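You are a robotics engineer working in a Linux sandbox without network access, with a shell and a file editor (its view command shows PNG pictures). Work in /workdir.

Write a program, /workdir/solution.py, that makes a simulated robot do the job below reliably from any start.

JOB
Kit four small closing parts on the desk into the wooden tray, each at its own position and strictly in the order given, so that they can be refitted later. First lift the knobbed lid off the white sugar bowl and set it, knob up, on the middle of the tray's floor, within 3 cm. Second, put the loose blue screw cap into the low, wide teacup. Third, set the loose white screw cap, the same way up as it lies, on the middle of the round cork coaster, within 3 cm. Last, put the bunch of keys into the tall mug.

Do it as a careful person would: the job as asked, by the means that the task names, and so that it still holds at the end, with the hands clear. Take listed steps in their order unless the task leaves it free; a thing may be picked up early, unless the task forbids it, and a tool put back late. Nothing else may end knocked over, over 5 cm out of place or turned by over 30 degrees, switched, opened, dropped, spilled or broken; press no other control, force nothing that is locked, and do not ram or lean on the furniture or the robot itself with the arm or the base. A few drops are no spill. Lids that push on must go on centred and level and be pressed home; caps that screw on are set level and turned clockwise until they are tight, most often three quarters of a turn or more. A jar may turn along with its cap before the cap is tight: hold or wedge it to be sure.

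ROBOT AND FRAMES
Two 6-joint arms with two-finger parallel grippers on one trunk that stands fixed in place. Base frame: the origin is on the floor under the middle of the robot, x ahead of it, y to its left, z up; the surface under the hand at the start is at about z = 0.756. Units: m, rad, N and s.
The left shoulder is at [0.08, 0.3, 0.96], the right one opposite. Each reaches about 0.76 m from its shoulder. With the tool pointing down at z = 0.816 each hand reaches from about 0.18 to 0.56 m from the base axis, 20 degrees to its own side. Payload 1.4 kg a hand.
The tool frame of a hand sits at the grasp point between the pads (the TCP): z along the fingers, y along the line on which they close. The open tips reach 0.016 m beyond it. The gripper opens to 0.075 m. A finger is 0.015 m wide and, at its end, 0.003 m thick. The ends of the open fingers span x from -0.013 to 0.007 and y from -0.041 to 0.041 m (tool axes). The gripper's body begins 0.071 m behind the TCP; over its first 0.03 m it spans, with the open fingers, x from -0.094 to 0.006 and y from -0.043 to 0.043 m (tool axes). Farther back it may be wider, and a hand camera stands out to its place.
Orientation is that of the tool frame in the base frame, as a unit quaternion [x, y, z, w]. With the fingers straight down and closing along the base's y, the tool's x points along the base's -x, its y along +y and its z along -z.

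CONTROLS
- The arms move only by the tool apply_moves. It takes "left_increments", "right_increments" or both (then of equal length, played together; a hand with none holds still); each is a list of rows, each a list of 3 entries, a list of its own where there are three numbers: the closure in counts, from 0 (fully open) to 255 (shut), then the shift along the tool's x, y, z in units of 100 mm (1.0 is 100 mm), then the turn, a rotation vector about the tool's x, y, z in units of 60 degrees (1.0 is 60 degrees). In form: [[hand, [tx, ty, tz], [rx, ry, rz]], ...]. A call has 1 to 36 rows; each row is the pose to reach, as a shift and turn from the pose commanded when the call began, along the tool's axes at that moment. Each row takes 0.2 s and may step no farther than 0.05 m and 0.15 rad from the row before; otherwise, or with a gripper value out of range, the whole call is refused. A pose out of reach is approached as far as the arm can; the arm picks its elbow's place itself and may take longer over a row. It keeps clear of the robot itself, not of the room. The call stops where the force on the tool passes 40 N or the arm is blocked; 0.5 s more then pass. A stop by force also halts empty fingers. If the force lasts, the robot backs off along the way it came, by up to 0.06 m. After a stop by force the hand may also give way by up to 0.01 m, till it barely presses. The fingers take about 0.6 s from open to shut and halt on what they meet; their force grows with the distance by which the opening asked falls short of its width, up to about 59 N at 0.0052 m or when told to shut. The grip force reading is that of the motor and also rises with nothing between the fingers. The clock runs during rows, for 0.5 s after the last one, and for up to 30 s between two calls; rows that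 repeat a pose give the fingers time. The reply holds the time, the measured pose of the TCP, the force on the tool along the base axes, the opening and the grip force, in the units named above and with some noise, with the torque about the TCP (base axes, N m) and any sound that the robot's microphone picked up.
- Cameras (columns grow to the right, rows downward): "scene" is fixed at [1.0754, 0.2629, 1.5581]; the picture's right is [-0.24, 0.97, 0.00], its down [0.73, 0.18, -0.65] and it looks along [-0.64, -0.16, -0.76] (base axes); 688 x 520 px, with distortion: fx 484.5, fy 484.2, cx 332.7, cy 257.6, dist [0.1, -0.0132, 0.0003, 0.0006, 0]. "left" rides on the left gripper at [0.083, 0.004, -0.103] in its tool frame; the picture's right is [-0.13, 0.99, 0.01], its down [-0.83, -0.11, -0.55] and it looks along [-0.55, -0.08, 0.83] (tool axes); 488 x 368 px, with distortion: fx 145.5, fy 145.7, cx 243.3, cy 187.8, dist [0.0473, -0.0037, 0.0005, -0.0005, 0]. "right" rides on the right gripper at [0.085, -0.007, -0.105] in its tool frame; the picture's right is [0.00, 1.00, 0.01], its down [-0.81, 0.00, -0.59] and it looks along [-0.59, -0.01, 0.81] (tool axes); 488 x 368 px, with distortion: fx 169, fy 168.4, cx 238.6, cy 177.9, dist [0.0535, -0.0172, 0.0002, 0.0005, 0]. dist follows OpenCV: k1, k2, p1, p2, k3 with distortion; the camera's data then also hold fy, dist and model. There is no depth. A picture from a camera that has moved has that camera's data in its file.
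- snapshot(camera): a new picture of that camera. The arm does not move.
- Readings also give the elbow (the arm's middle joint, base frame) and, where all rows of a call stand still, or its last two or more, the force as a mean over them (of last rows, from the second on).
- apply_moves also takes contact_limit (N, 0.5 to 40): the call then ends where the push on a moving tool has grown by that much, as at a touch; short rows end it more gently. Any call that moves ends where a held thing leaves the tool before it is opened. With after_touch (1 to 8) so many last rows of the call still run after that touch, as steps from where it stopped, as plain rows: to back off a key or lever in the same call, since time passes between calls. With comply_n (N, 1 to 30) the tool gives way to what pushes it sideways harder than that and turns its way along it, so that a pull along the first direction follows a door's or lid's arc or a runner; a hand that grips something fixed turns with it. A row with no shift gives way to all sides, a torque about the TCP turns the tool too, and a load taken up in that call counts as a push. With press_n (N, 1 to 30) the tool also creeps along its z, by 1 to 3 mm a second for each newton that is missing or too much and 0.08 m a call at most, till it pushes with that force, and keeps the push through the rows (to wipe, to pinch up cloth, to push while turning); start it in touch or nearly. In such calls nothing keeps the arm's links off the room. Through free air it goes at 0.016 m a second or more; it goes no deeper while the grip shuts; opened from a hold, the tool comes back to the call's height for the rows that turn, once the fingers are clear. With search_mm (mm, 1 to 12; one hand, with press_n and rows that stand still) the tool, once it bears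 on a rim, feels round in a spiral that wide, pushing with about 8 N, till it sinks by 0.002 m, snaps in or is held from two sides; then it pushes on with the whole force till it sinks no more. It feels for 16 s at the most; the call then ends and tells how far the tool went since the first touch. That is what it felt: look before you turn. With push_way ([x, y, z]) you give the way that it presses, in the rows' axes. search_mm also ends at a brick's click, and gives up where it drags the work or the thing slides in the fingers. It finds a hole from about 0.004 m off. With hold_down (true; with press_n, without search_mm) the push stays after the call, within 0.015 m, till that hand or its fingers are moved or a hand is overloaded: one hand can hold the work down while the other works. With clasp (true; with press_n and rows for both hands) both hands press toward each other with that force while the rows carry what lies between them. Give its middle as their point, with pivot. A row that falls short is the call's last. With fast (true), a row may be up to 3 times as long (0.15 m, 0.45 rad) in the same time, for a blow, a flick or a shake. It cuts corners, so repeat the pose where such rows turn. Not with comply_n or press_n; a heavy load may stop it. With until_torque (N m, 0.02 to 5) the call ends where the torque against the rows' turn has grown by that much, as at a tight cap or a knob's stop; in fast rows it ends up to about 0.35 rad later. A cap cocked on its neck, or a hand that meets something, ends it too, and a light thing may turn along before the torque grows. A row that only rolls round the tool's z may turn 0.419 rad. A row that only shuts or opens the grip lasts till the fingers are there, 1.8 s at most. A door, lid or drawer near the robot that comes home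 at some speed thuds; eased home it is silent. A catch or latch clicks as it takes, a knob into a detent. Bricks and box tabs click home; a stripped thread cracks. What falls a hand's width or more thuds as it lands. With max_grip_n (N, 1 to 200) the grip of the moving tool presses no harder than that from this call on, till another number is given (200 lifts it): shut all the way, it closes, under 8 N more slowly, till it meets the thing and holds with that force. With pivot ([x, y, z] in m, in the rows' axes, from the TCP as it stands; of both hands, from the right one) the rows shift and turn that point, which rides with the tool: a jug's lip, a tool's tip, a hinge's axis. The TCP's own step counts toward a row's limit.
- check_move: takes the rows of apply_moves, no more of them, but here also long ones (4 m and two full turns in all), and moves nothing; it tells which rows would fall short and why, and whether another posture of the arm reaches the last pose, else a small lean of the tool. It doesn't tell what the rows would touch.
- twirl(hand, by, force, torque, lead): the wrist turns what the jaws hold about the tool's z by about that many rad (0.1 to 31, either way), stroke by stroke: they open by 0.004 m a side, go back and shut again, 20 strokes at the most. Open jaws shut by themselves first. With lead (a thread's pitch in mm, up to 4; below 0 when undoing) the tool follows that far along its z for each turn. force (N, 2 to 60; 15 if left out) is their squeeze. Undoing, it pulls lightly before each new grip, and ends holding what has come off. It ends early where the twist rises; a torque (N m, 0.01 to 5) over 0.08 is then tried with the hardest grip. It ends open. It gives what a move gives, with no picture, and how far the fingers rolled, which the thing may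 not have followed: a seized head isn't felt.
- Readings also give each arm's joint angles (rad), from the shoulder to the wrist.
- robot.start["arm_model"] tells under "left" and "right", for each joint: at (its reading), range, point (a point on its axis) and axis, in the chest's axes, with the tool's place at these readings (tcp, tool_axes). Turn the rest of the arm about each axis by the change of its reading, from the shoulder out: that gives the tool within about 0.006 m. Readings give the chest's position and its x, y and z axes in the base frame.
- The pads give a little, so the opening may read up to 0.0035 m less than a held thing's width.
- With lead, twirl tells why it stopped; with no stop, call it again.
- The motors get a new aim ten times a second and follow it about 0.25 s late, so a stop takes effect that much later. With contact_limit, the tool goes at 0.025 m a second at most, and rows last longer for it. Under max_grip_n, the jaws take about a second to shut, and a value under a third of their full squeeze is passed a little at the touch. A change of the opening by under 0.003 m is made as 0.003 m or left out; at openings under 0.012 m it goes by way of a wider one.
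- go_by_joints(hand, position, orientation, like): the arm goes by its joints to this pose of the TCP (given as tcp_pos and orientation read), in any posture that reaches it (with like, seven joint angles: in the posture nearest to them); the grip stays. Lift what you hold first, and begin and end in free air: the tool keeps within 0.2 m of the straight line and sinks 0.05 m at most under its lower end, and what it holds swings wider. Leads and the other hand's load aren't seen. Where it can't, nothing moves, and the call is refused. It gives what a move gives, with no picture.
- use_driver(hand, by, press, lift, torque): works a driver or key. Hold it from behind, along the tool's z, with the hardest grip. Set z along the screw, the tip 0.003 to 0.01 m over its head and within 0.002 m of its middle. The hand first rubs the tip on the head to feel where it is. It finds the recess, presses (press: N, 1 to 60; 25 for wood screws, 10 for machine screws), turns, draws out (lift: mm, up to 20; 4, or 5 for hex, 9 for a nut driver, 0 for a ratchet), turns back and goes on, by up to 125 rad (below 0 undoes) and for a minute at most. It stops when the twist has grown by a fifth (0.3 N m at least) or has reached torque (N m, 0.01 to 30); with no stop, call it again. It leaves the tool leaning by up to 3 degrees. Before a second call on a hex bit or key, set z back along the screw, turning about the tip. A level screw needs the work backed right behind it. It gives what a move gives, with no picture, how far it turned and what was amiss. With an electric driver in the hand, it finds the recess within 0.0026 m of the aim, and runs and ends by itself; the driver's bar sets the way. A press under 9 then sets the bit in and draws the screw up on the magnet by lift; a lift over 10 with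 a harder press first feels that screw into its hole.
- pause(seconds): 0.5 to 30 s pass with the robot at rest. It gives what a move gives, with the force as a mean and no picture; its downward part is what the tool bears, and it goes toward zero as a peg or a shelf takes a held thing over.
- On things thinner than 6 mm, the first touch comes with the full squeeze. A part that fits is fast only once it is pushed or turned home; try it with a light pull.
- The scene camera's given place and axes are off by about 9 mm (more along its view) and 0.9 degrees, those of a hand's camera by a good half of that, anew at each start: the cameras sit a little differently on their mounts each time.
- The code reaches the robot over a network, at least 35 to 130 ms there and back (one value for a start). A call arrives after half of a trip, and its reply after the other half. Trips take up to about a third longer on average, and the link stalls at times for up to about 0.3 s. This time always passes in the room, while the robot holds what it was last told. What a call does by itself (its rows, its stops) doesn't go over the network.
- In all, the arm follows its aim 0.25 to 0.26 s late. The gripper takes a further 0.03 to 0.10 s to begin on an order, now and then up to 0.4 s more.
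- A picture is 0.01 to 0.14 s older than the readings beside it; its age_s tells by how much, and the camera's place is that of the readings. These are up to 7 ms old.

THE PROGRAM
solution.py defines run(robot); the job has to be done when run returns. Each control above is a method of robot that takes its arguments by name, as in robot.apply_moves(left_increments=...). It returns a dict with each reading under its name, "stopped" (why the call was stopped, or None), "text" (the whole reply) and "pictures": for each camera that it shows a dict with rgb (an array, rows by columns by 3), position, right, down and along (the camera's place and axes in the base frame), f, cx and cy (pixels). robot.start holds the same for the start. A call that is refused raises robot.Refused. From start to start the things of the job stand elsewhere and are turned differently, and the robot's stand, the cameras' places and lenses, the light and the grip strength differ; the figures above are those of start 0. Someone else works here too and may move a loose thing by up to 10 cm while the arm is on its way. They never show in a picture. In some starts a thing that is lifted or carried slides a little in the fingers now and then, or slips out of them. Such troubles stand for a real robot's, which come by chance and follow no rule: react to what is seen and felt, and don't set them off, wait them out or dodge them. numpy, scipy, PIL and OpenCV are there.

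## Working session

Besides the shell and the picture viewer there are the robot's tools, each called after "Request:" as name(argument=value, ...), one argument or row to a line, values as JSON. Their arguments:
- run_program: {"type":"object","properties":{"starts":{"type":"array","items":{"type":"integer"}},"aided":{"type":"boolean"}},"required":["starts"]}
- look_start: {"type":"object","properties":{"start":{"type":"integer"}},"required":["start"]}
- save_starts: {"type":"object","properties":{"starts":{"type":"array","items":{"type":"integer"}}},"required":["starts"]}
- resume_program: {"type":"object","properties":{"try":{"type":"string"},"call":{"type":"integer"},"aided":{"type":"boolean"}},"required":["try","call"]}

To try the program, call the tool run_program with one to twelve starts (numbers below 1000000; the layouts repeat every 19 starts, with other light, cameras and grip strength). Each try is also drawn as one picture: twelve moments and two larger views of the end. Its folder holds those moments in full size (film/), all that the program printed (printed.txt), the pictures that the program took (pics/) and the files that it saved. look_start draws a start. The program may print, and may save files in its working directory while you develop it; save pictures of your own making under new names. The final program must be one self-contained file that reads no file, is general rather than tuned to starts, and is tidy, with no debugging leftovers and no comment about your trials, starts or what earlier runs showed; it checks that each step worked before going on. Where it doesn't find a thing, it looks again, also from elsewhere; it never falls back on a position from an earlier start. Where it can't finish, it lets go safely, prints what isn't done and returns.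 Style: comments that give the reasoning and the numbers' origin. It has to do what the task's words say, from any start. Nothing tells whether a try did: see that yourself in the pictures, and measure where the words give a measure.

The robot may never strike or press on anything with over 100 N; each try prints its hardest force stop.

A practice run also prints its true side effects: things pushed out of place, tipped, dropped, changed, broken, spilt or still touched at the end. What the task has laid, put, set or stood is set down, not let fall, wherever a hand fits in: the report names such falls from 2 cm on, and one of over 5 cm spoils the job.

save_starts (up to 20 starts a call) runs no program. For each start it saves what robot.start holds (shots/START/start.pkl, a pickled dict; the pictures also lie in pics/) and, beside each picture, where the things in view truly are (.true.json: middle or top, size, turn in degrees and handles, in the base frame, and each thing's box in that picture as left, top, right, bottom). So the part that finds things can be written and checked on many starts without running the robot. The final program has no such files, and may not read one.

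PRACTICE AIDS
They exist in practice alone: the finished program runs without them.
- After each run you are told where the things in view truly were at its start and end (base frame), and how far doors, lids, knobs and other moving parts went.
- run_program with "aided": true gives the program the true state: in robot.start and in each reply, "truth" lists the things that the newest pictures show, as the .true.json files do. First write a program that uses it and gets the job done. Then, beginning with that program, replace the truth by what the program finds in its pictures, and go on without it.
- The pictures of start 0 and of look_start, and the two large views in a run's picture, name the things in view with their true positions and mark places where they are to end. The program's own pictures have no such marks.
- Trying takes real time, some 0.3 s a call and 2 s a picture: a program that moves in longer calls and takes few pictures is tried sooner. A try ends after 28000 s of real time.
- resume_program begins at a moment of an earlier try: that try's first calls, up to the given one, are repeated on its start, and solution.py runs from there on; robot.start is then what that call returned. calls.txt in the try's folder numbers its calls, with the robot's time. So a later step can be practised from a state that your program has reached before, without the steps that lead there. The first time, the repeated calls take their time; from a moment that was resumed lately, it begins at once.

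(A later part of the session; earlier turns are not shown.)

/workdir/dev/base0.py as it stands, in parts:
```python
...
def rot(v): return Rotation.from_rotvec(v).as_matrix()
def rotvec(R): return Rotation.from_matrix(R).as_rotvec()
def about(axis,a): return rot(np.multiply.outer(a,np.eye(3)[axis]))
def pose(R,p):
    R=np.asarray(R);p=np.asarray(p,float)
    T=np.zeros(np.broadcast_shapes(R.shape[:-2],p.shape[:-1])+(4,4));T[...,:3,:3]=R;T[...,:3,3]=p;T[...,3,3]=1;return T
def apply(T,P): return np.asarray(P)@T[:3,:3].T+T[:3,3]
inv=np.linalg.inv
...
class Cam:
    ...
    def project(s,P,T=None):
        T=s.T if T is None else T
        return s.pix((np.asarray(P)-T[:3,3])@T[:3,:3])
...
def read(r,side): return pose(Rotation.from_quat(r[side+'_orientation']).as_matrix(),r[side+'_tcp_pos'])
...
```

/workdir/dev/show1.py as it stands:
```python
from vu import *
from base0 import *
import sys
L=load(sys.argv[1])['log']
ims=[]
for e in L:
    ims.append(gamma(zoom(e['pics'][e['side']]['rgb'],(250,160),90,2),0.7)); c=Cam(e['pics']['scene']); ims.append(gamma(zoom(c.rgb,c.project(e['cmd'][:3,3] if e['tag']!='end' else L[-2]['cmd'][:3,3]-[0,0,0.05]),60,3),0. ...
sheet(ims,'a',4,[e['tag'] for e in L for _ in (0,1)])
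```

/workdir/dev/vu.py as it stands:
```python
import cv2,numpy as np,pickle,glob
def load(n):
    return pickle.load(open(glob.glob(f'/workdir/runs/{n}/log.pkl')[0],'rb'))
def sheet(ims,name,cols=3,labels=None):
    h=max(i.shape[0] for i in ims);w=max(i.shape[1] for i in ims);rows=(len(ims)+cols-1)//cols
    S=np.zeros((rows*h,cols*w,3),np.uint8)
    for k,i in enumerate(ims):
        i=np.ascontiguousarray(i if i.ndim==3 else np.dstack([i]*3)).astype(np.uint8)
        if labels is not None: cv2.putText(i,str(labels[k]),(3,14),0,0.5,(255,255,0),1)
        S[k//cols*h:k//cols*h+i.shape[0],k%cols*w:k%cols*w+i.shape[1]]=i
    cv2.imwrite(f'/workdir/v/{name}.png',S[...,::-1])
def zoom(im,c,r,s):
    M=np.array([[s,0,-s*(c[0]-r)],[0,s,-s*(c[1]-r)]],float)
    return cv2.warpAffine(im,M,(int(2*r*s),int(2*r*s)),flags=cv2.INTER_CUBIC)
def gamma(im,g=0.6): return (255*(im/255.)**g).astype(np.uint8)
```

```bash
cd /workdir; cat runs/005_start0/log.txt | head -9; cd dev; python3 show1.py 005_start0
```

```text
over 6.7 cmd [0.3562 0.1508 0.8049] at [0.3567, 0.1518, 0.8038] F [-1.6, 1.2, -0.6] gap 0.0631 None [([0.362, 0.151, 0.759], 9.0, 0, [0.756, 0.762])] []
near 7.6 cmd [0.3562 0.1508 0.7829] at [0.3597, 0.1513, 0.7864] F [-0.6, 0.5, 2.7] gap 0.0631 None [([0.362, 0.151, 0.759], 9.0, 0, [0.756, 0.762])] []
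down 8.4 cmd [0.3562 0.1508 0.7669] at [0.3582, 0.1509, 0.7717] F [1.4, -0.1, 4.6] gap 0.0631 None [([0.362, 0.151, 0.759], 9.0, 0, [0.756, 0.762])] []
shut 9.7 cmd [0.3562 0.1508 0.7669] at [0.3576, 0.1514, 0.7721] F [1.0, 0.7, 3.0] gap 0.0353 None [([0.363, 0.146, 0.759], 6.0, 0, [0.756, 0.763])] []
lift 11.3 cmd [0.3562 0.1508 0.7969] at [0.3542, 0.1529, 0.7891] F [-0.6, 0.1, -2.6] gap 0.0353 None [([0.36, 0.148, 0.775], 6.0, 1, [0.771, 0.779])] []
mug 17.7 cmd [0.7344 0.0913 0.9499] at [0.7333, 0.0899, 0.9473] F [10.0, -2.9, 0.0] gap 0.0352 None [([0.743, 0.08, 0.948], -29.0, 65, [0.912, 0.984])] []
low 18.9 cmd [0.7344 0.0913 0.8999] at [0.7353, 0.0894, 0.9097] F [2.3, -1.1, 2.7] gap 0.0352 None [([0.744, 0.08, 0.912], -30.0, 66, [0.876, 0.948])] []
open 20.0 cmd [0.7344 0.0913 0.8999] at [0.7351, 0.0895, 0.9071] F [-2.1, 0.4, 1.1] gap 0.0572 None [([0.735, 0.097, 0.797], 179.0, 130, [0.759, 0.835])] []
: 0.075
```

View /workdir/v/a.png

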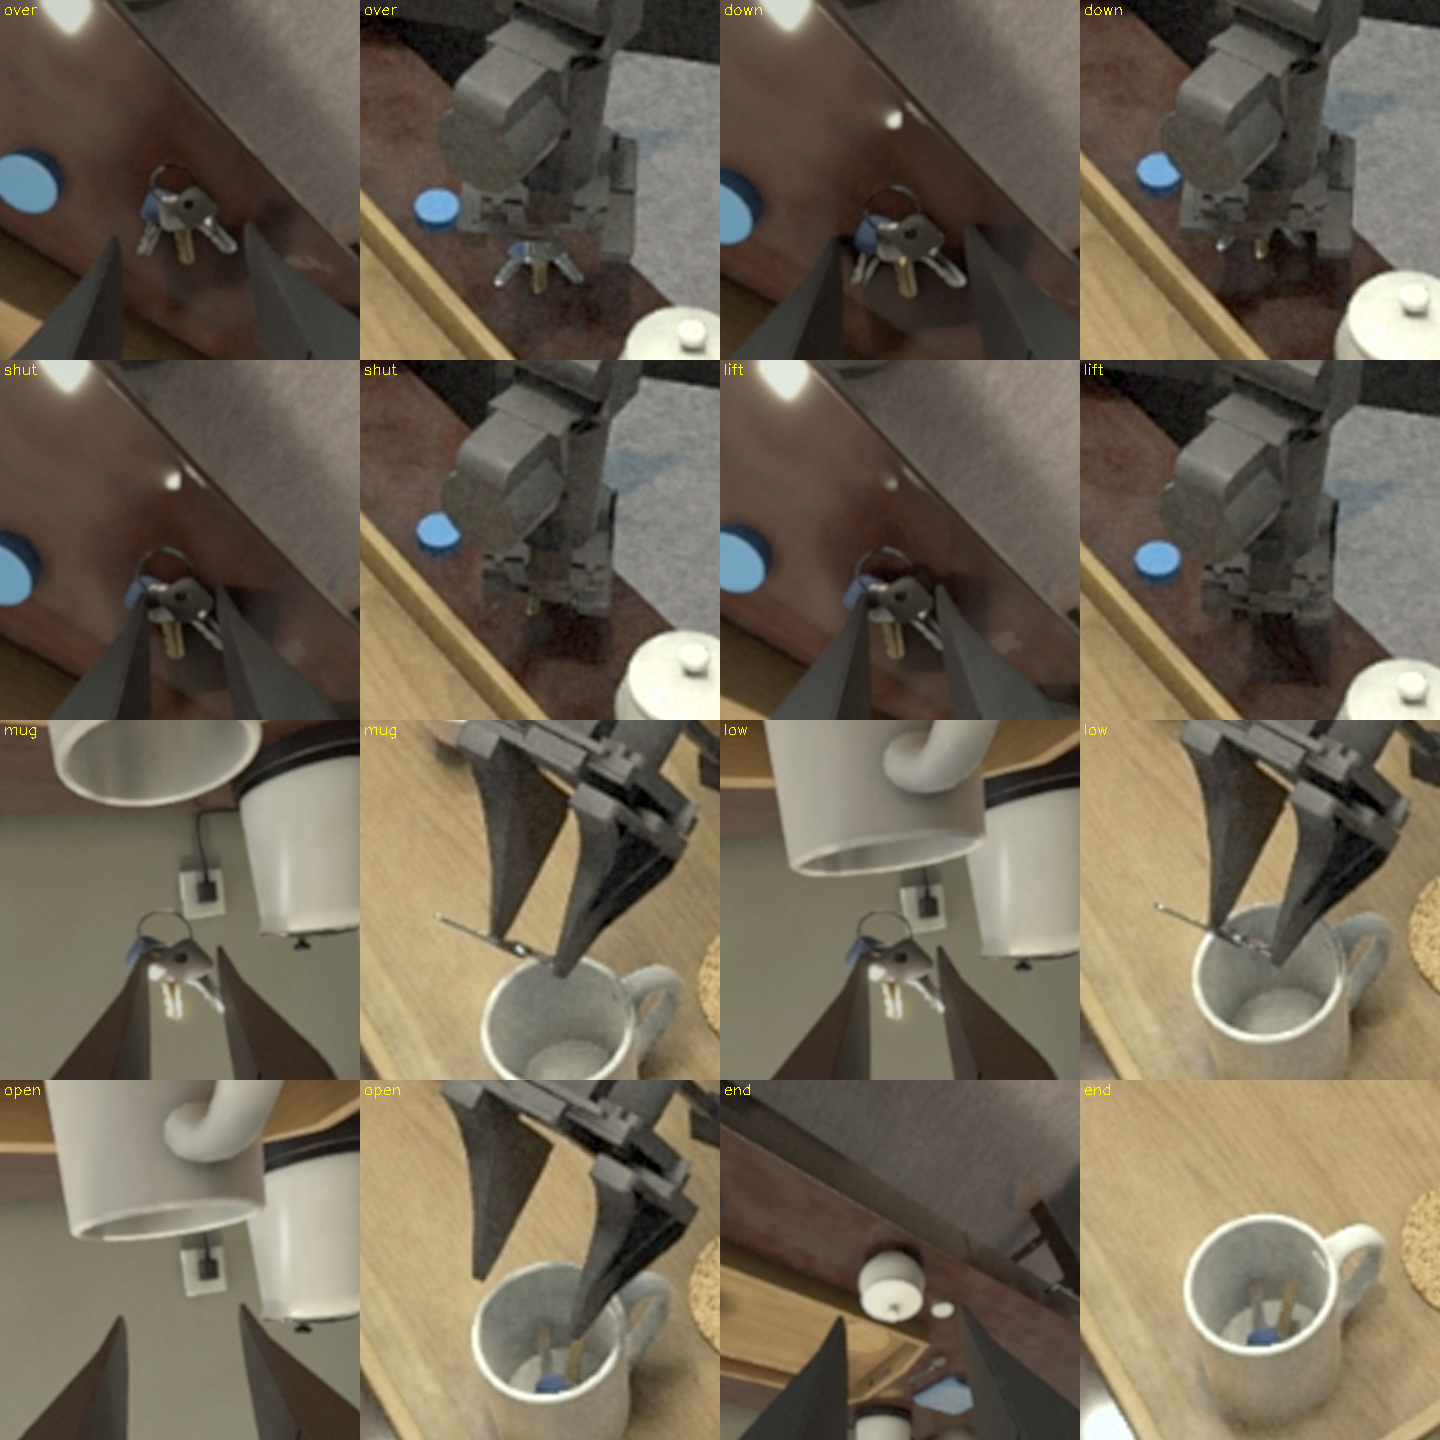

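```bash
cd /workdir/dev; cat > truecam.py <<'E'
from base0 import *
import json,itertools
from scipy.optimize import least_squares
def true_cam(i,name):
    d=pickle.load(open(f'/workdir/shots/{i}/start.pkl','rb'));c=Cam(d['pictures'][name]);H,W=c.rgb.shape[:2]
    L=[t for t in json.load(open(f'/workdir/shots/{i}/pics/000_{name}.true.json'))['things'] if 'size' in t and t.get('tilt',1)==0]
    C=[];B=[]
    for t in L:
        P=np.array(list(itertools.product((-.5,.5),repeat=3)))*t['size']@about(2,np.radians(t['yaw'])).T+t['centre']
        b=t['box']
        if b[0]<0 or b[1]<0 or b[2]>W or b[3]>H: continue
        C.append(P);B.append(b)
    C=np.array(C);B=np.array(B)
    if len(C)<4: return c,None,None,d
    def T(x): return pose(rot(x[:3])@c.T[:3,:3],c.T[:3,3]+x[3:])
    def res(x):
        uv=c.project(C,T(x));return np.r_[(np.c_[uv.min(1),uv.max(1)]-B).ravel(),x*10]
    s=least_squares(res,np.zeros(6),loss='soft_l1',f_scale=0.7)
    return c,T(s.x),(s.x,np.median(abs(s.fun)),len(C),np.median(s.fun[:-6].reshape(-1,4),0)),d
if __name__=='__main__':
    np.set_printoptions(precision=1,suppress=True,linewidth=200)
    for i in range(12):
        for n in('scene','left','right'):
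            c,T,x,d=true_cam(i,n)
            if T is None: continue
            s=''
            if n!='scene':
                p=np.array(d[n+'_tcp_pos']);s=(apply(T@inv(c.T),p)-p)*1000
            print(i,n,np.degrees(x[0][:3]),x[0][3:]*1000,round(x[1],2),x[2],s)
E
python3 truecam.py; cat > t2.py <<'E'
from vu import *
from truecam import *
ims=[]
for i in(5,2):
    c,T,x,d=true_cam(i,'scene');c.T=T
    t=[t for t in json.load(open(f'/workdir/shots/{i}/pics/000_scene.true.json'))['things'] if 'tray' in t['name']][0]
    ims.append(gamma(zoom(c.rgb,c.project(t['centre'])+([40,10] if i==5 else [-10,-20]),190,2),0.7))
sheet(ims,'a',2)
E
python3 t2.py
```

```text
0 scene [ 2.  -0.8 -0.8] [-13.6 -41.3  46.2] 5.31 12 Traceback (most recent call last):
  File "/workdir/dev/truecam.py", line 24, in <module>
    c,T,x,d=true_cam(i,n)
            ~~~~~~~~^^^^^
  File "/workdir/dev/truecam.py", line 10, in true_cam
    b=t['box']
      ~^^^^^^^
KeyError: 'box'
```

View /workdir/v/a.png

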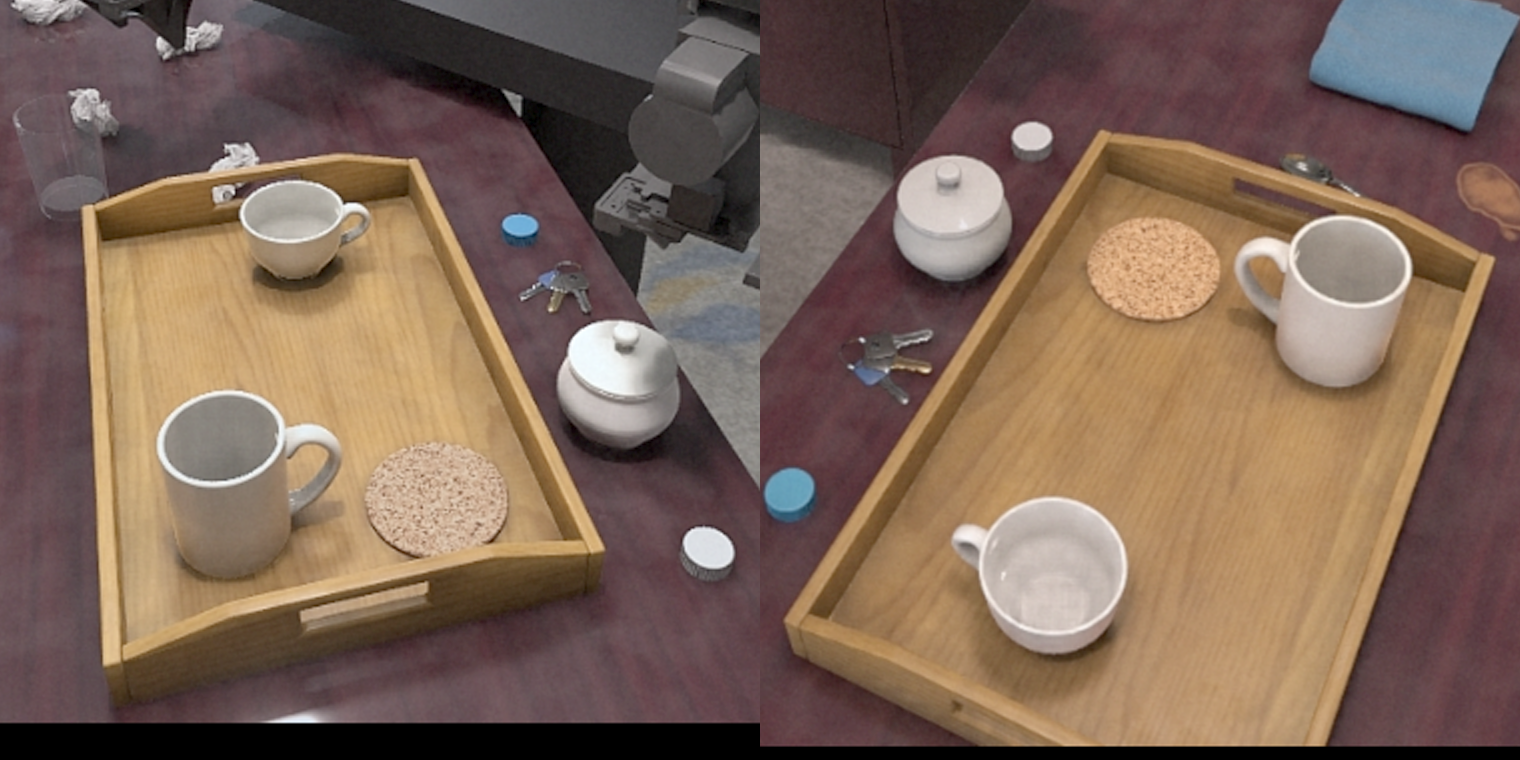

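```bash
cd /workdir/dev; cat > shape.py <<'E'
from base0 import *
from vu import *
import json
from scipy.optimize import least_squares
from scipy.interpolate import CubicSpline
S=dict(tl=0.23,tw=0.155,tt=0.01,th=0.045,te=0.062,ty0=0.145,ty1=0.075,tf=0.009,
 cr=0.041,ch=0.060,cp=0.002,mr=0.037,mh=0.093,mp=0.002,mb=0.039,mt=0.039,
 pr=0.016,ph=0.014,lr=0.0375,lh=0.0665,lp=0.0015,br=0.0445,bh=0.033,ba=0.025,bb=0.034,kr=0.008,kh=0.089,ka=0.005,kb=0.005,ua=0.035,ub=0.05,uh=0.055,ur=0.043,bias=0.0)
def unit(v): return v/np.linalg.norm(v,axis=-1,keepdims=True)
def crease(P,T,dark,eye,rho=0):
    N=unit(np.cross(T,P-eye));N*=np.sign((N*dark).sum(-1))[:,None];return P+rho*N,N
def seg(a,b,dark,eye,n):
    a=np.array(a);b=np.array(b);P=a+(b-a)*((np.arange(n)+0.5)/n)[:,None];return crease(P,b-a,np.array(dark),eye)
def ring(r,h,eye,n,rho=0,sign=1):
    a=np.arange(n)*2*np.pi/n;U=np.c_[np.cos(a),np.sin(a),0*a];return crease(U*r+[0,0,h],np.cross([0,0,1],U),U*sign,eye,rho)
def flank(r,h,slope,eye):
    c=(r+slope*(eye[2]-h))/np.hypot(*eye[:2]);a=np.arccos(np.clip(c,-1,1));a=np.arctan2(eye[1],eye[0])+np.r_[a,-a]
    r,h,slope,c=[np.tile(v,2) for v in(r,h,slope,c)];P=np.c_[r*np.cos(a),r*np.sin(a),h];P[abs(c)>1,2]=-1
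    return P,unit(np.c_[np.cos(a),np.sin(a),-slope])
def bulge(r,h,a,b,t0,t1,eye,n):
    t=np.linspace(t0,t1,n);return flank(r-a+a*np.cos(t),h+b*np.sin(t),-a/b*np.tan(t),eye)
def outline(kind,eye,S=S):
    o=[];g=type('g',(),S)
    if kind=='tray':
        for s in(-1,1):
            o.append(seg([-g.tl,s*g.tw,g.th],[g.tl,s*g.tw,g.th],[0,s,0],eye,40))
            w=g.tw-g.tt;l=g.tl-g.tt
            if s*eye[1]<w-0.03:
                o.append(seg([-l,s*w,g.th],[l,s*w,g.th],[0,-s,0],eye,30));o.append(seg([-l,s*w,g.tf],[l,s*w,g.tf],[0,s,0],eye,30))
            prof=[(-g.ty0,g.th),(-g.ty1,g.te),(g.ty1,g.te),(g.ty0,g.th)]
            for (a,b),n in zip(zip(prof,prof[1:]),(6,14,6)):
                o.append(seg([s*g.tl,*a],[s*g.tl,*b],[s,0,0],eye,n))
                if s*eye[0]<l-0.03:o.append(seg([s*l,*a],[s*l,*b],[-s,0,0],eye,n))
            if s*eye[0]<l-0.03:o.append(seg([s*l,-w,g.tf],[s*l,w,g.tf],[s,0,0],eye,20))
    if kind=='teacup': o=[ring(g.cr,g.ch,eye,36,g.cp),ring(g.cr,g.ch,eye,24,g.cp,-1),bulge(g.ur,g.uh,g.ua,g.ub,-0.8,0,eye,8)]
    if kind=='mug':
        o=[ring(g.mr,g.mh,eye,36,g.mp),ring(g.mr,g.mh,eye,24,g.mp,-1),flank(np.linspace(g.mb,g.mt,10),np.linspace(0.015,0.088,10),np.zeros(10),eye)]
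    if kind=='cap': o=[ring(g.pr,g.ph,eye,24)]
    if kind=='bowl': o=[ring(g.lr,g.lh,eye,36,g.lp),bulge(g.br,g.bh,g.ba,g.bb,-0.9,0.6,eye,14),bulge(g.kr,g.kh,g.ka,g.kb,-0.3,1.4,eye,8)]
    return np.vstack([p for p,n in o]),np.vstack([n for p,n in o])
PROF=dict(teacup=([0,0.008,0.02,0.04,0.058],[0.018,0.02,0.033,0.04,0.041]),mug=([0,0.091],[0.037,0.037]),cap=([0,0.013],[0.015,0.015]),bowl=([0,0.015,0.033,0.05,0.066,0.078,0.092],[0.025,0.038,0.043,0.039,0.036,0.004,0.004]))
def inside(kind,X):
    x,y,z=np.moveaxis(X,-1,0)
    if kind=='tray':
        x=abs(x);y=abs(y)
        return (x<0.229)&(y<0.154)&(((y>0.146)&(z<S['th']-0.001))|((x>0.221)&(z<np.interp(y,[S['ty1'],S['ty0']],[S['te'],S['th']])-0.001)))
    h,r=PROF[kind];return np.hypot(x,y)<np.interp(z,h,r,0,0)
def things(tr):
    o=[]
    for t in tr:
        k={'wooden tray':'tray','teacup':'teacup','mug':'mug','bottle cap':'cap','sugar bowl lid':'bowl'}.get(t['name'])
        if k is None or t['centre'][2]>0.9: continue
        c=np.array(t['centre']);yaw=np.radians(t['yaw']);c[2]=t['foot_top_z'][0]-(0.058 if k=='bowl' else 0)
        if k=='tray': h=np.array(t['handles']);d=h[0]-h[1];yaw=np.arctan2(d[1],d[0])
        R=about(2,yaw);o.append((k,pose(R,c-R[:,0]*dict(teacup=0.0125,mug=0.0185).get(k,0))))
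    return o
def hand_mask(c,tool,gap):
    m=np.zeros(c.rgb.shape[:2],np.uint8);g=gap/2
    parts=[[[x,s*(g+y),z] for x,y,z in[(0.01,-0.006,0.022),(0.01,0.012,0.022),(-0.02,-0.006,0.022),(-0.01,0.04,-0.06),(-0.08,0.04,-0.06),(-0.08,-0.006,-0.05),(-0.01,-0.006,-0.06)]] for s in(-1,1)]
    parts.append([[x,y,z] for x in(-0.01,-0.09) for y in(-0.065,0.065) for z in(-0.055,-0.09)]);parts.append([[x,y,z] for x in(-0.01,-0.08) for y in(-0.035,0.035) for z in(-0.06,-0.16)])
    for p in parts: cv2.fillConvexPoly(m,cv2.convexHull(c.project(apply(tool,p)).astype(np.int32)),1)
    return m
def look(im,uv): return cv2.remap(im,uv[...,0].astype(np.float32),uv[...,1].astype(np.float32),cv2.INTER_LINEAR,borderMode=cv2.BORDER_REPLICATE)
def allpts(W,eye,S=S):
    P=[];N=[];K=[]
    for k,T in W:
        p,n=outline(k,apply(inv(T),eye),S);P.append(apply(T,p));N.append(n@T[:3,:3].T);K+=[k]*len(p)
    return np.vstack(P),np.vstack(N),np.array(K)
def visible(W,P,eye):
    X=P[:,None]+unit(eye-P)[:,None]*np.r_[0.002:0.06:0.003,0.06:0.3:0.006][:,None];v=P[:,2]>0.5
    for k,T in W: v&=~inside(k,apply(inv(T),X)).any(1)
    return v
def prep(c):
    f=cv2.GaussianBlur(c.rgb.astype(np.float32),(0,0),0.7)
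    c.G=[np.dstack([cv2.Sobel(f[...,k],-1,1,0),cv2.Sobel(f[...,k],-1,0,1)])/8 for k in(1,2)]
def normals(c,T,P,N):
    uv=c.project(P,T);t=c.project(P+1e-4*np.cross(N,unit(P-T[:3,3])),T)-uv;n=unit(np.c_[-t[:,1],t[:,0]]+1e-12)
    n*=np.sign(((c.project(P+1e-4*N,T)-uv)*n).sum(1))[:,None];return uv,n
def inview(c,T,P,uv):
    H,W=c.rgb.shape[:2];X=apply(inv(T),P);ok=(uv[:,0]>3)&(uv[:,0]<W-4)&(uv[:,1]>3)&(uv[:,1]<H-4)&(unit(X)[:,2]>0.45)
    ok[ok]=c.mask[uv[ok,1].astype(int),uv[ok,0].astype(int)]==0;return ok
def match(c,T,W,sig):
    P,N,K=allpts(W,T[:3,3]);uv,n=normals(c,T,P,N);ok=inview(c,T,P,uv);ok[ok]=visible(W,P[ok],T[:3,3])
    s=np.arange(-int(5*sig+2),int(5*sig+2)+1)*0.5;Q=uv[:,None]+n[:,None]*s[:,None]
    g=-(np.where((K=='tray')[:,None,None],look(c.G[0],Q),look(c.G[1],Q))*n[:,None]).sum(-1)
    g=cv2.GaussianBlur(g,(5,1),1.0)
    pk=(g[:,1:-1]>=g[:,2:])&(g[:,1:-1]>g[:,:-2]);j=(g[:,1:-1]*pk*np.exp(-0.5*(s[1:-1]/sig)**2)).argmax(1)+1;i=np.arange(len(P))
    a,b,d=g[i,j-1],g[i,j],g[i,j+1];off=s[j]+0.25*(a-d)/np.minimum(a-2*b+d,-1e-6)
    good=ok&pk[i,j-1]&(b>3)
    return dict(P=P,K=K,uv=uv,n=n,q=uv+n*off[:,None],ok=ok,good=good,w=np.clip(b/12,0,1),off=off,eye=T[:3,3].copy())
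def delta(x,piv): return pose(rot(x[:3]),piv+x[3:6]-rot(x[:3])@piv)
def fit(c,W,piv,x,sigs,prior):
    for sig in sigs:
        m=match(c,delta(x,piv)@c.T,W,sig);g=m['good'];P,q,n,w=m['P'][g],m['q'][g],m['n'][g],m['w'][g]
        f=lambda x:((c.project(P,delta(x,piv)@c.T)-q)*n).sum(1)+S['bias']
        for it in range(4):
            r=f(x);J=np.array([(f(x+1e-5*e)-r)/1e-5 for e in np.eye(6)]).T;ww=w/(1+(r/(0.4*sig))**2)
            H=J.T@(J*ww[:,None])+np.diag(prior**-2.);x=x-np.linalg.solve(H,J.T@(ww*r)+x/prior**2)
    m=match(c,delta(x,piv)@c.T,W,1.5);m['cov']=inv(H);m['score']=(m['good']*m['w']*np.exp(-m['off']**2)).sum()
    return x,m
def coarse(c,W,piv):
    P,N,K=allpts(W,c.T[:3,3]);uv,n=normals(c,c.T,P,N);ok=inview(c,c.T,P,uv);ok[ok]=visible(W,P[ok],c.T[:3,3]);P,n,K=P[ok],n[ok],K[ok]
    if len(P)<30: return []
    a=np.radians(np.arange(-8,8.1,1));V=np.stack(np.meshgrid(a,a,a),-1).reshape(-1,3)
    Q=c.project((P-piv)@rot(V)+piv);G=[cv2.GaussianBlur(g,(0,0),1.2) for g in c.G]
    g=-(np.where((K=='tray')[None,:,None],look(G[0],Q),look(G[1],Q))*n).sum(-1);sc=np.clip(g,0,6).sum(1)
    o=[]
    for k in range(3):
        v=V[sc.argmax()];o.append(np.r_[v,0,0,0]);sc[np.linalg.norm(V-v,axis=1)<0.05]=0
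    return o
def draw(c,m,s=2):
    im=cv2.resize(gamma(c.rgb,0.8),None,fx=s,fy=s,interpolation=cv2.INTER_CUBIC)
    for uv,g,o in zip(m['uv'][m['ok']],m['good'][m['ok']],m['off'][m['ok']]):
        cv2.circle(im,tuple(np.round(((uv+0.5)*s-0.5)*16).astype(int)),20,(0,255,0) if g and abs(o)<1 else (255,0,0),-1,cv2.LINE_AA,4)
    return im
def dataset(runs,shots=range(19)):
    D=[]
    for i in shots:
        d=pickle.load(open(f'/workdir/shots/{i}/start.pkl','rb'));c=Cam(d['pictures']['scene']);c.mask=np.zeros(c.rgb.shape[:2],np.uint8)
        W=things(json.load(open(f'/workdir/shots/{i}/pics/000_scene.true.json'))['things']);D.append(dict(c=c,W=W,piv=c.T[:3,3],name=f's{i}',hand=False))
    for n in runs:
        L=load(n);W=things(L['start']['truth'])
        for k,e in enumerate(L['log']):
            s=e['side'];c=Cam(e['pics'][s]);tool=read(e['r'],s);c.mask=hand_mask(c,tool,e['r'][s+'_finger_gap'])
            D.append(dict(c=c,W=things(e['truth']) if 'truth' in e else W,piv=tool[:3,3],name=f'{n}/{k}',hand=True,tool=tool,side=s,e=e,run=n))
    return D
def register(d):
    c=d['c'];prep(c)
    if d['hand']:
        pr=np.array([0.07]*3+[0.006]*3);o=[fit(c,d['W'],d['piv'],x,(4,3,2,1.5),pr) for x in coarse(c,d['W'],d['piv'])]
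    else:
        pr=np.array([0.02]*3+[0.02]*3);o=[fit(c,d['W'],d['piv'],x,(4,3,2,1.5),pr) for x in coarse(c,d['W'],d['piv'])]+[fit(c,d['W'],d['piv'],np.zeros(6),(12,8,5,3,2,1.5),pr)]
    if o: d['x'],d['m']=max(o,key=lambda o:o[1]['score'])
    del c.G
    return bool(o)
E
cat > t3.py <<'E'
from shape import *
np.set_printoptions(precision=1,suppress=True,linewidth=200)
D=[d for d in dataset(['003_start19','003_start1']) if register(d)]
pickle.dump(D,open('/tmp/D.pkl','wb'))
for d in D[:19:2]+D[19:50]: print(d['name'],np.degrees(d['x'][:3]),d['x'][3:]*1000,int(d['m']['score']),d['m']['ok'].sum(),np.sqrt(np.diag(d['m']['cov']))[3:]*1000)
sheet([draw(d['c'],d['m'],1.5)[:552,:732] if d['hand'] else draw(d['c'],d['m'],1.5)[228:,150:882] for d in [D[5],D[19],D[21],D[22]]],'a',2)
E
time python3 t3.py
```

```text
s0 [-0.4  0.9  0. ] [-5.4  0.2 -0.6] 374 504 [1.4 1.5 1.6]
s2 [-0.8  1.   0.3] [ 4.8  1.6 -5.8] 341 484 [1.5 1.  1.2]
s4 [-0.2  0.9 -1.7] [12.2 10.4 11.7] 356 505 [1.1 1.4 1.3]
s6 [-0.2 -0.1  0.8] [-10.4   3.7 -16.6] 366 495 [1.7 1.4 1.5]
s8 [ 0.3  0.6 -0.4] [6.  3.9 6.5] 374 497 [1.5 1.5 1.4]
s10 [-0.7  0.6  0.3] [15.5  4.   1. ] 344 473 [1.2 1.7 1.3]
s12 [0.8 0.4 0.3] [ 0.9 11.4 13.8] 392 494 [1.7 1.5 1.8]
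s14 [ 0.7  0.1 -0.6] [-1.5 12.6  4.6] 404 563 [1.  1.2 1. ]
s16 [ 0.9  0.1 -0.1] [-6.7  4.9 -0.2] 417 561 [1.3 1.2 1. ]
s18 [-0.2 -0.5 -0.5] [ 7.3 -0.9  0.7] 386 563 [0.9 1.1 1.1]
003_start19/0 [-2.2 -1.2 -0.9] [ 0.  -1.6  8.6] 195 275 [0.4 0.5 0.4]
003_start19/1 [-3.1 -1.5 -0.6] [ 3.4 -0.7  7.6] 92 141 [0.3 0.4 0.3]
003_start19/2 [-1.4 -2.  -1.5] [-3.1  1.6 12. ] 211 296 [0.3 0.3 0.4]
003_start19/3 [-0.5 -2.  -2. ] [-7.4  1.2 13. ] 178 298 [0.4 0.2 0.3]
003_start19/4 [-0.5 -1.8 -2.1] [-7.2  0.8 12.6] 218 327 [0.5 0.4 0.5]
003_start19/5 [-0.5 -1.8 -2.1] [-7.2  0.6 12.5] 217 327 [0.5 0.4 0.5]
003_start19/6 [-0.6 -1.8 -2.1] [-7.1  0.6 12.5] 216 327 [0.5 0.4 0.5]
003_start19/7 [-0.4 -0.5 -2.1] [-9.5  0.1  8.2] 126 192 [0.7 0.7 0.6]
003_start19/8 [-0.9 -0.6 -2.2] [-6.2 -4.3 12.3] 256 369 [0.7 0.9 0.8]
003_start19/9 [-0.7 -1.7 -1.7] [-1.9  5.3  3.3] 121 189 [0.3 0.3 0.6]
003_start19/10 [-0.7 -1.2 -2.2] [-10.3  -2.    6.5] 89 159 [0.7 0.5 0.3]
003_start19/11 [ 0.7 -2.3 -1.7] [-13.8   8.6   5.6] 99 144 [0.5 0.4 0.7]
003_start19/12 [ 0.9 -1.5 -1.7] [-11.9   2.1   6.9] 97 156 [1.  0.6 0.7]
003_start19/13 [-1.3 -1.8 -1.3] [-2.8 -0.  11.9] 269 371 [0.4 0.5 0.4]
003_start19/14 [ 0.6 -1.4 -1.9] [-12.8   6.2   7.2] 87 167 [0.6 0.7 0.5]
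003_start19/15 [-1.4 -1.1 -1.7] [-3.9  5.5 11.7] 220 316 [0.4 0.4 0.3]
003_start19/16 [ 0.4 -3.   0.5] [-3.   3.2  1.2] 52 76 [2.  2.9 1. ]
003_start19/17 [ 0.2 -2.8 -1.3] [-11.1   8.    5.6] 122 209 [1.1 1.5 0.8]
003_start19/18 [-0.7 -1.7 -1.5] [-4.4  7.3  9.9] 147 207 [0.6 1.4 1. ]
003_start19/19 [ 1.  -0.8 -1. ] [-6.  -2.8  8.8] 104 154 [0.9 1.1 0.5]
003_start19/20 [-1.  -1.8 -1.5] [-1.8 12.5  7.3] 130 176 [0.3 0.4 0.8]
003_start19/21 [-0.1 -0.6 -2.2] [-8.8  1.6  7.7] 118 161 [0.7 0.8 0.4]
003_start19/22 [ 0.7 -0.9 -2.2] [-12.8  -4.    9.1] 171 255 [0.4 0.4 0.5]
003_start19/23 [ 0.9 -2.8  1.8] [-6.4 -2.3 -0.3] 114 156 [2.3 2.3 2. ]
003_start19/24 [ 1.2 -2.   0.2] [-6.1 -1.7  5.4] 294 464 [0.3 0.4 0.3]
003_start19/25 [ 0.7 -2.   0.8] [-11.3   7.3   3.9] 170 231 [0.5 0.8 0.9]
003_start19/26 [ 1.6 -1.8  0.8] [-7.5 -1.5  3.7] 197 325 [0.5 0.5 0.8]
003_start19/27 [ 1.3 -1.6  0.2] [-8.7 -0.3  3.7] 138 186 [1.1 0.9 0.7]
003_start19/28 [ 0.8 -2.9  1.6] [-7.6 -4.  -1.6] 114 156 [1.7 1.6 1.5]
003_start19/29 [ 1.7 -1.5  0.5] [-1.5 -1.4  7.5] 303 436 [0.4 0.3 0.4]
003_start19/30 [ 1.5 -1.5  0.8] [-11.7   3.1   5.2] 192 314 [0.5 0.5 1.3]
real	0m22.804s
user	0m20.979s
sys	0m2.633s
```

View /workdir/v/a.png

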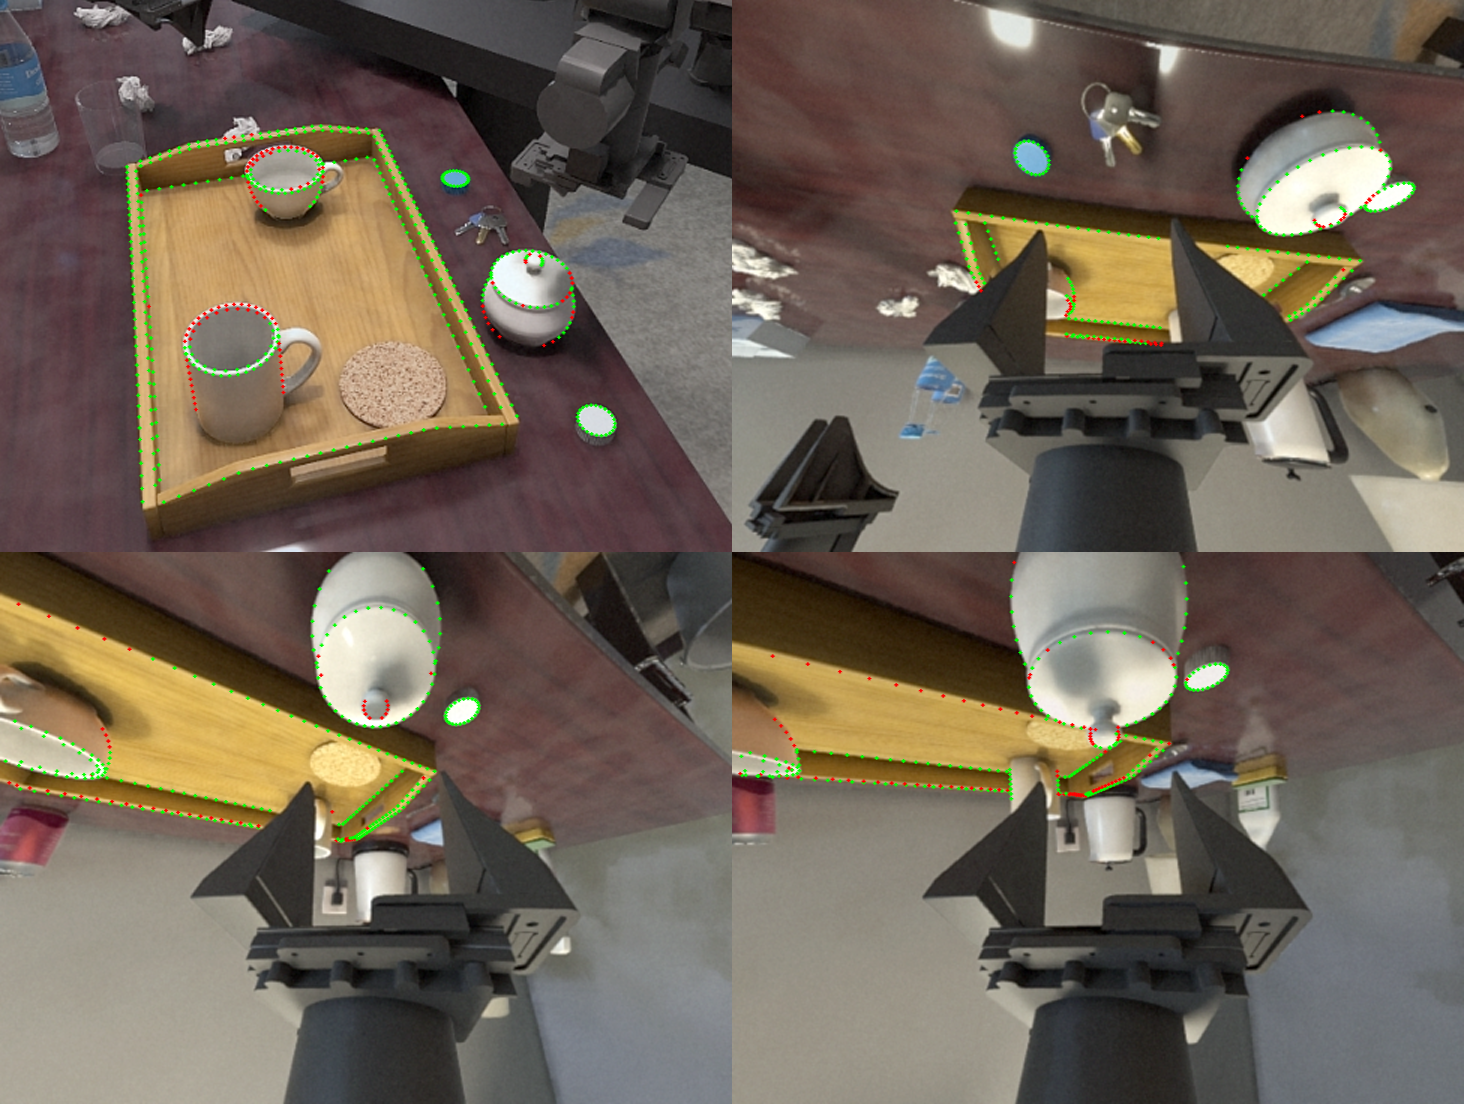

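```bash
cd /workdir/dev; cat > t4.py <<'E'
from shape import *
import sys,os
np.set_printoptions(precision=1,suppress=True,linewidth=200)
if os.path.exists('S.json'): S.update(json.load(open('S.json')))
D=pickle.load(open('/tmp/D.pkl','rb'));keys=list(S);S0=dict(S)
lay={}
for d in D:
    d['W0']=d['W'];d['ix']=[lay.setdefault((k,tuple(T[:3,3].round(4))),len(lay)) for k,T in d['W']]
off=np.zeros((len(lay),3));cupo=np.zeros(2)
def world(d,off,cupo): return [(k,T@pose(about(2,off[i,2]*4*(k=='tray')),[off[i,0]+dict(teacup=cupo[0],mug=cupo[1]).get(k,0),off[i,1],0])) for (k,T),i in zip(d['W0'],d['ix'])]
ns=len(keys)+2
for sig in(2.5,2,1.5,1.5,1.2,1.2):
    n=ns+off.size;H=np.zeros((n,n));b=np.zeros(n);back=[];R=[]
    for d in D:
        c=d['c'];prep(c);d['W']=world(d,off,cupo);pr=np.array([0.07]*3+[0.02]*3)
        d['x'],d['m']=fit(c,d['W'],d['piv'],d['x'],(sig,),pr);x=d['x'];T=delta(x,d['piv'])@c.T;m=match(c,T,d['W'],sig);del c.G;g=m['good']
        def f(S_=S,W=d['W'],x=x): return ((c.project(allpts(W,m['eye'],S_)[0][g],delta(x,d['piv'])@c.T)-m['q'][g])*m['n'][g]).sum(1)+S_['bias']
        r=f();J=[];ix=[];R.append(r)
        for i,k in enumerate(keys): J.append((f({**S,k:S[k]+1e-6})-r)/1e-6);ix.append(i)
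        for i in range(2): J.append((f(W=world(d,off,cupo+1e-6*np.eye(2)[i]))-r)/1e-6);ix.append(len(keys)+i)
        for i in d['ix']:
            for a in range(3):
                o=off.copy();o[i,a]+=1e-6;J.append((f(W=world(d,o,cupo))-r)/1e-6);ix.append(ns+3*i+a)
        J=np.clip(np.array(J).T,-1e4,1e4);Jx=np.array([(f(x=x+1e-6*e)-r)/1e-6 for e in np.eye(6)]).T;w=m['w'][g]/(1+(r/(0.4*sig))**2)
        Hx=inv(Jx.T@(Jx*w[:,None])+np.diag(pr**-2.));C=J.T@(Jx*w[:,None])
        H[np.ix_(ix,ix)]+=J.T@(J*w[:,None])-C@Hx@C.T;b[ix]+=J.T@(w*r)-C@Hx@(Jx.T@(w*r)+x/pr**2)
    sd=np.r_[[dict(bias=1,tl=2e-5,tw=2e-5,ph=5e-5,tf=2e-4).get(k,0.001) for k in keys],0.001,0.001,[0.0001]*off.size]
    cur=np.r_[[S[k]-S0[k] for k in keys],cupo,off.ravel()]
    st=-np.linalg.solve(H+np.diag(sd**-2.),b+cur/sd**2)
    for i,k in enumerate(keys): S[k]+=st[i]
    cupo+=st[len(keys):ns];off+=st[ns:].reshape(-1,3)
    print(sig,np.median(abs(np.concatenate(R))),sum(d['m']['score'] for d in D))
print({k:round(float(v)*1000,1) for k,v in S.items()},cupo*1000,off.std(0)*1000)
json.dump(S,open('S.json','w'));pickle.dump(D,open('/tmp/D2.pkl','wb'))
E
time python3 t4.py
```

```text
2.5 0.399178072877881 17899.314537054903
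2 0.242688997665885 19848.323353079762
1.5 0.22492287548940035 19968.890883143187
1.5 0.22249070524368883 20065.429118698736
1.2 0.21639434302609212 20086.46797152024
1.2 0.21529583410111014 20178.38666895589
{'tl': 230.0, 'tw': 154.9, 'tt': 10.4, 'th': 44.5, 'te': 61.9, 'ty0': 144.4, 'ty1': 78.6, 'tf': 8.7, 'cr': 42.0, 'ch': 62.2, 'cp': 1.8, 'mr': 37.9, 'mh': 95.2, 'mp': 1.9, 'mb': 38.3, 'mt': 39.6, 'pr': 16.0, 'ph': 14.0, 'lr': 38.3, 'lh': 68.0, 'lp': 0.5, 'br': 44.2, 'bh': 35.6, 'ba': 26.4, 'bb': 31.4, 'kr': 7.5, 'kh': 90.9, 'ka': 4.7, 'kb': 5.2, 'ua': 34.2, 'ub': 51.0, 'uh': 53.3, 'ur': 42.9, 'bias': 211.2} [0.7 0.4] [0.  0.1 0. ]
real	0m58.645s
user	1m35.476s
sys	0m0.468s
```

```bash
cd /workdir/dev; cat > t5.py <<'E'
from shape import *
np.set_printoptions(precision=1,suppress=True,linewidth=200)
D=[d for d in pickle.load(open('/tmp/D2.pkl','rb')) if d['hand'] and d['m']['score']>0.55*d['m']['ok'].sum() and np.sqrt(np.trace(d['m']['cov'][3:,3:]))<0.003]
def torques(q):
    q1,q2,q3,q4,q5,q6=q.T;a3=q2+q3-BEND;a4=q2+q3+q4
    t5=0.9*0.06*np.sin(q5)*-np.cos(a4)
    t4=np.sin(a4)*(1.3*0.074+0.9*0.06*np.cos(q5));t3=t4+2.2*L2*np.sin(a3);t2=t3+3.5*L1*np.sin(q2)
    return 9.81*np.c_[0*q1,t2,t3,t4,t5,0*q1]
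for key in sorted({(d['run'],d['side']) for d in D}):
    E=[d for d in D if (d['run'],d['side'])==key];s=key[1]
    tool=np.array([d['tool'] for d in E]);q=ik(s,tool)[0];X=inv(tool)@np.array([d['c'].T for d in E]);Tc=np.array([delta(d['x'],d['piv'])@d['c'].T for d in E]);tau=torques(q)
    obs=Tc@inv(X)
    def err(x,comp):
        P=fk(s,q+x[:6]+comp*tau*x[12:18])@delta(x[6:12],np.zeros(3))
        return np.c_[rotvec(obs[:,:3,:3]@P[:,:3,:3].transpose(0,2,1)),obs[:,:3,3]-P[:,:3,3]]
    for comp in(0,1):
        r=least_squares(lambda x:np.r_[(err(x,comp)/([0.003]*3+[0.001]*3)).ravel(),x[:6]/0.05,x[6:9]/0.006,x[9:12]/0.005,x[12:]/0.02],np.zeros(18),loss='soft_l1');x=r.x;e=err(x,comp)
        print(key,len(E),'dq',np.degrees(x[:6]),'mount',np.degrees(x[6:9]),x[9:12]*1000,'c',x[12:]*1000,'rms',np.degrees(e[:,:3].std(0)),e[:,3:].std(0)*1000)
    if len(E)>12:
        dq=np.degrees(ik(s,obs@inv(delta(x[6:12],np.zeros(3))))[0]-q)
        for a,b,c,d in list(zip(q,dq,e,E))[::2]: print('   ',np.degrees(a).round(),b,np.degrees(c[:3]),c[3:]*1000,d['x'][3:]*1000)
E
python3 t5.py
```

```text
('003_start1', 'left') 7 dq [ 0.7  2.  -2.6  4.6 -0.5 -3.1] mount [-0.1  0.6 -0. ] [-0.3 -0.6  7.4] c [0. 0. 0. 0. 0. 0.] rms [0.3 0.3 0.2] [1.4 3.8 2.4]
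('003_start1', 'left') 7 dq [ 0.6  3.  -1.5  3.2 -0.4 -3.2] mount [-0.3  0.7 -0. ] [0.3 0.5 7.2] c [ -0.   -1.4  -3.4  22.2 -13.1   0. ] rms [0.3 0.3 0.2] [0.6 3.7 1.5]
('003_start1', 'right') 23 dq [-0.5 -0.1  0.6 -0.3 -1.8  0.1] mount [-0.3 -0.5  0. ] [-7.  -2.5 -0.7] c [0. 0. 0. 0. 0. 0.] rms [0.4 0.1 0.2] [1.7 2.  1.1]
('003_start1', 'right') 23 dq [-0.5 -0.7  1.3 -0.5 -1.9  0.1] mount [-0.3 -0.4  0. ] [-6.9 -2.4  0.8] c [  0.    0.5  -1.5   6.3 -17.5   0. ] rms [0.3 0.1 0.2] [1.8 2.  1. ]
    [17. 43. 56. 71. -0.  0.] [-0.8 -0.3  0.7 -0.4 -2.   0.1] [ 0.1 -0.  -0.3] [ 0.9 -1.8 -0. ] [ 6.7 -1.3 -0.4]
    [37. 24. 95. 36.  0.  0.] [-0.6 -0.2  0.7 -0.2 -1.8  0.1] [-0.2  0.1 -0.2] [ 0.4 -0.6 -0.8] [4.2 1.1 0.6]
    [ 37.   7. 115.  13.   0.   0.] [-0.5 -0.5  0.7  0.  -2.  -0. ] [-0.   0.   0.1] [-0.4  0.2  0.4] [2.1 0.9 3.3]
    [ 37.   7. 115.  13.   0.   0.] [-0.5 -0.5  0.6  0.1 -2.  -0. ] [-0.1  0.   0.1] [-0.5  0.3  0.4] [2.1 1.  3.4]
    [ 40.  -1. 118.  10.  12. -53.] [-0.7 -0.4  0.8 -0.3 -2.   0.1] [ 0.1 -0.1 -0.1] [ 0.8 -0.3 -0.1] [-0.1  5.6  1. ]
    [ 31.  37.  56.  53. -11.  34.] [-0.6 -0.8  1.5 -0.5 -1.7  0.1] [-0.1  0.  -0.2] [-0.6 -1.4 -0.6] [ 4.4 -4.8  0.6]
    [ 33.  17.  95.  23.   6. -13.] [-0.4 -0.4  0.6  0.  -2.1  0. ] [0.  0.  0.2] [-0.6  1.1  0.4] [2.1 3.  3.3]
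    [ 16.  58.  47.  22. -17. -77.] [-0.5 -0.8  1.7 -0.7 -1.8  0.2] [ 0.1 -0.1 -0. ] [-1.   0.3 -0.1] [-3.   4.9  2. ]
    [ 38.  56.  46.  18. -19.   1.] [-0.3 -1.2  2.9 -1.3 -1.7 -0.1] [-0.1 -0.2  0.2] [-3.3  0.3 -2.3] [ 0.6 -1.1  1.8]
    [ 28.  11. 107.  31.   1.  43.] [-0.9 -0.3  0.4  0.  -2.  -0.2] [-0.1 -0.  -0.1] [ 1.9 -1.8  0.8] [ 4.5 -5.9  1.6]
    [ 27.  -1. 134. -26.  -5.  -5.] [-1.  -0.7  0.3  0.7 -2.7 -0.2] [-0.   0.   0.3] [ 0.8 -1.2  2.2] [ 0.6 -1.9  6.8]
    [30. 34. 60. 76. -8. 55.] [-0.5 -0.6  1.3 -0.6 -1.7  0.2] [-0.1 -0.  -0.1] [-0.9 -0.1 -0.5] [ 3.1 -4.6 -1. ]
('003_start19', 'left') 22 dq [ 0.4 -0.7  1.3 -1.6  1.7  1.6] mount [ 0.1 -0.5  0. ] [ -3.9   1.5 -12.4] c [0. 0. 0. 0. 0. 0.] rms [0.3 0.2 0.3] [1.1 1.  1.9]
('003_start19', 'left') 22 dq [ 0.4 -2.2  1.8 -1.9  1.7  1.6] mount [ 0.2 -0.3  0. ] [-4.4  1.2 -9.5] c [ -0.    1.5  -0.3   8.6 -23.5   0. ] rms [0.3 0.2 0.3] [0.9 1.1 1.2]
    [-26.  17. 100.  54.   0.  -0.] [ 0.3 -1.5  2.2 -2.1  1.5  1. ] [0.1 0.  0.5] [-0.8  0.  -1.7] [ 1.1 -1.   9.3]
    [-5. 21. 96. 39. -0. -0.] [ 0.7 -1.8  2.3 -2.   2.   1.4] [-0.4 -0.2  0.4] [-0.8  1.7  0.2] [-2.2  2.1 12.9]
    [ -4.   4. 115.  17.  -0.  -0.] [ 0.5 -1.8  1.7 -1.2  1.9  1.4] [-0.3 -0.   0.1] [-0.2  0.2  1. ] [-7.   1.  13.7]
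    [ -4.   4. 115.  17.  -0.  -0.] [ 0.5 -1.7  1.6 -1.2  1.9  1.4] [-0.3 -0.   0.1] [-0.1  0.   1. ] [-7.   0.8 13.7]
    [-31. -11. 113.  41. -11.  27.] [-0.4 -1.5  1.3 -1.   1.1  1.1] [ 0.4  0.1 -0. ] [-1.4 -2.7  0.6] [-6.9 -4.5 11.4]
    [-34.  46.  71.  10. -13.  59.] [ 0.4 -1.   1.8 -1.5  2.2  1.9] [ 0.   0.  -0.5] [ 0.1 -1.2 -1.3] [-7.5 -2.5  8.8]
    [-22.  48.  67.  10. -18. -76.] [ 0.3 -1.9  3.4 -2.9  2.   2. ] [-0.  -0.7 -0.5] [-2.1 -0.8  1.2] [-12.6   4.1   8.9]
    [-45.  29. 116. -38.   7.  99.] [ 0.4 -1.1  1.8 -1.3  1.6  1.9] [ 0.3 -0.2  0. ] [ 0.6  0.5 -1.4] [-13.    7.6   7.7]
    [-20.   9. 138. -36.  25. -48.] [ 0.4 -1.7  1.  -0.   1.9  2. ] [ 0.3  0.1 -0.5] [ 0.7 -0.8  1.2] [-9.4 10.8  9.8]
    [-18.  47.  53.  37. -20. -51.] [ 0.2 -2.   3.6 -2.7  1.5  1.6] [ 0.1 -0.5 -0. ] [-1.8 -0.7  0.6] [-8.4  1.4 11.1]
    [-40.  30. 115. -33. -27.  63.] [ 0.6 -1.2  1.8 -1.8  2.   2.1] [ 0.3 -0.3 -0.1] [ 1.3  1.2 -0.1] [-9.8  0.5  9.4]
('003_start19', 'right') 7 dq [ 0.3 -1.   2.  -3.1 -0.6 -0. ] mount [ 0.2 -0.2  0. ] [ 4.1 -2.1 -9.3] c [0. 0. 0. 0. 0. 0.] rms [0.1 0.1 0.2] [0.8 1.4 2.4]
('003_start19', 'right') 7 dq [ 0.3 -1.5  1.9 -2.9 -0.6 -0.1] mount [ 0.2 -0.2  0. ] [ 4.1 -2.  -8.4] c [  0.    0.6   0.4  -2.2 -21.6   0. ] rms [0.1 0.1 0.2] [0.9 1.4 2. ]
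```

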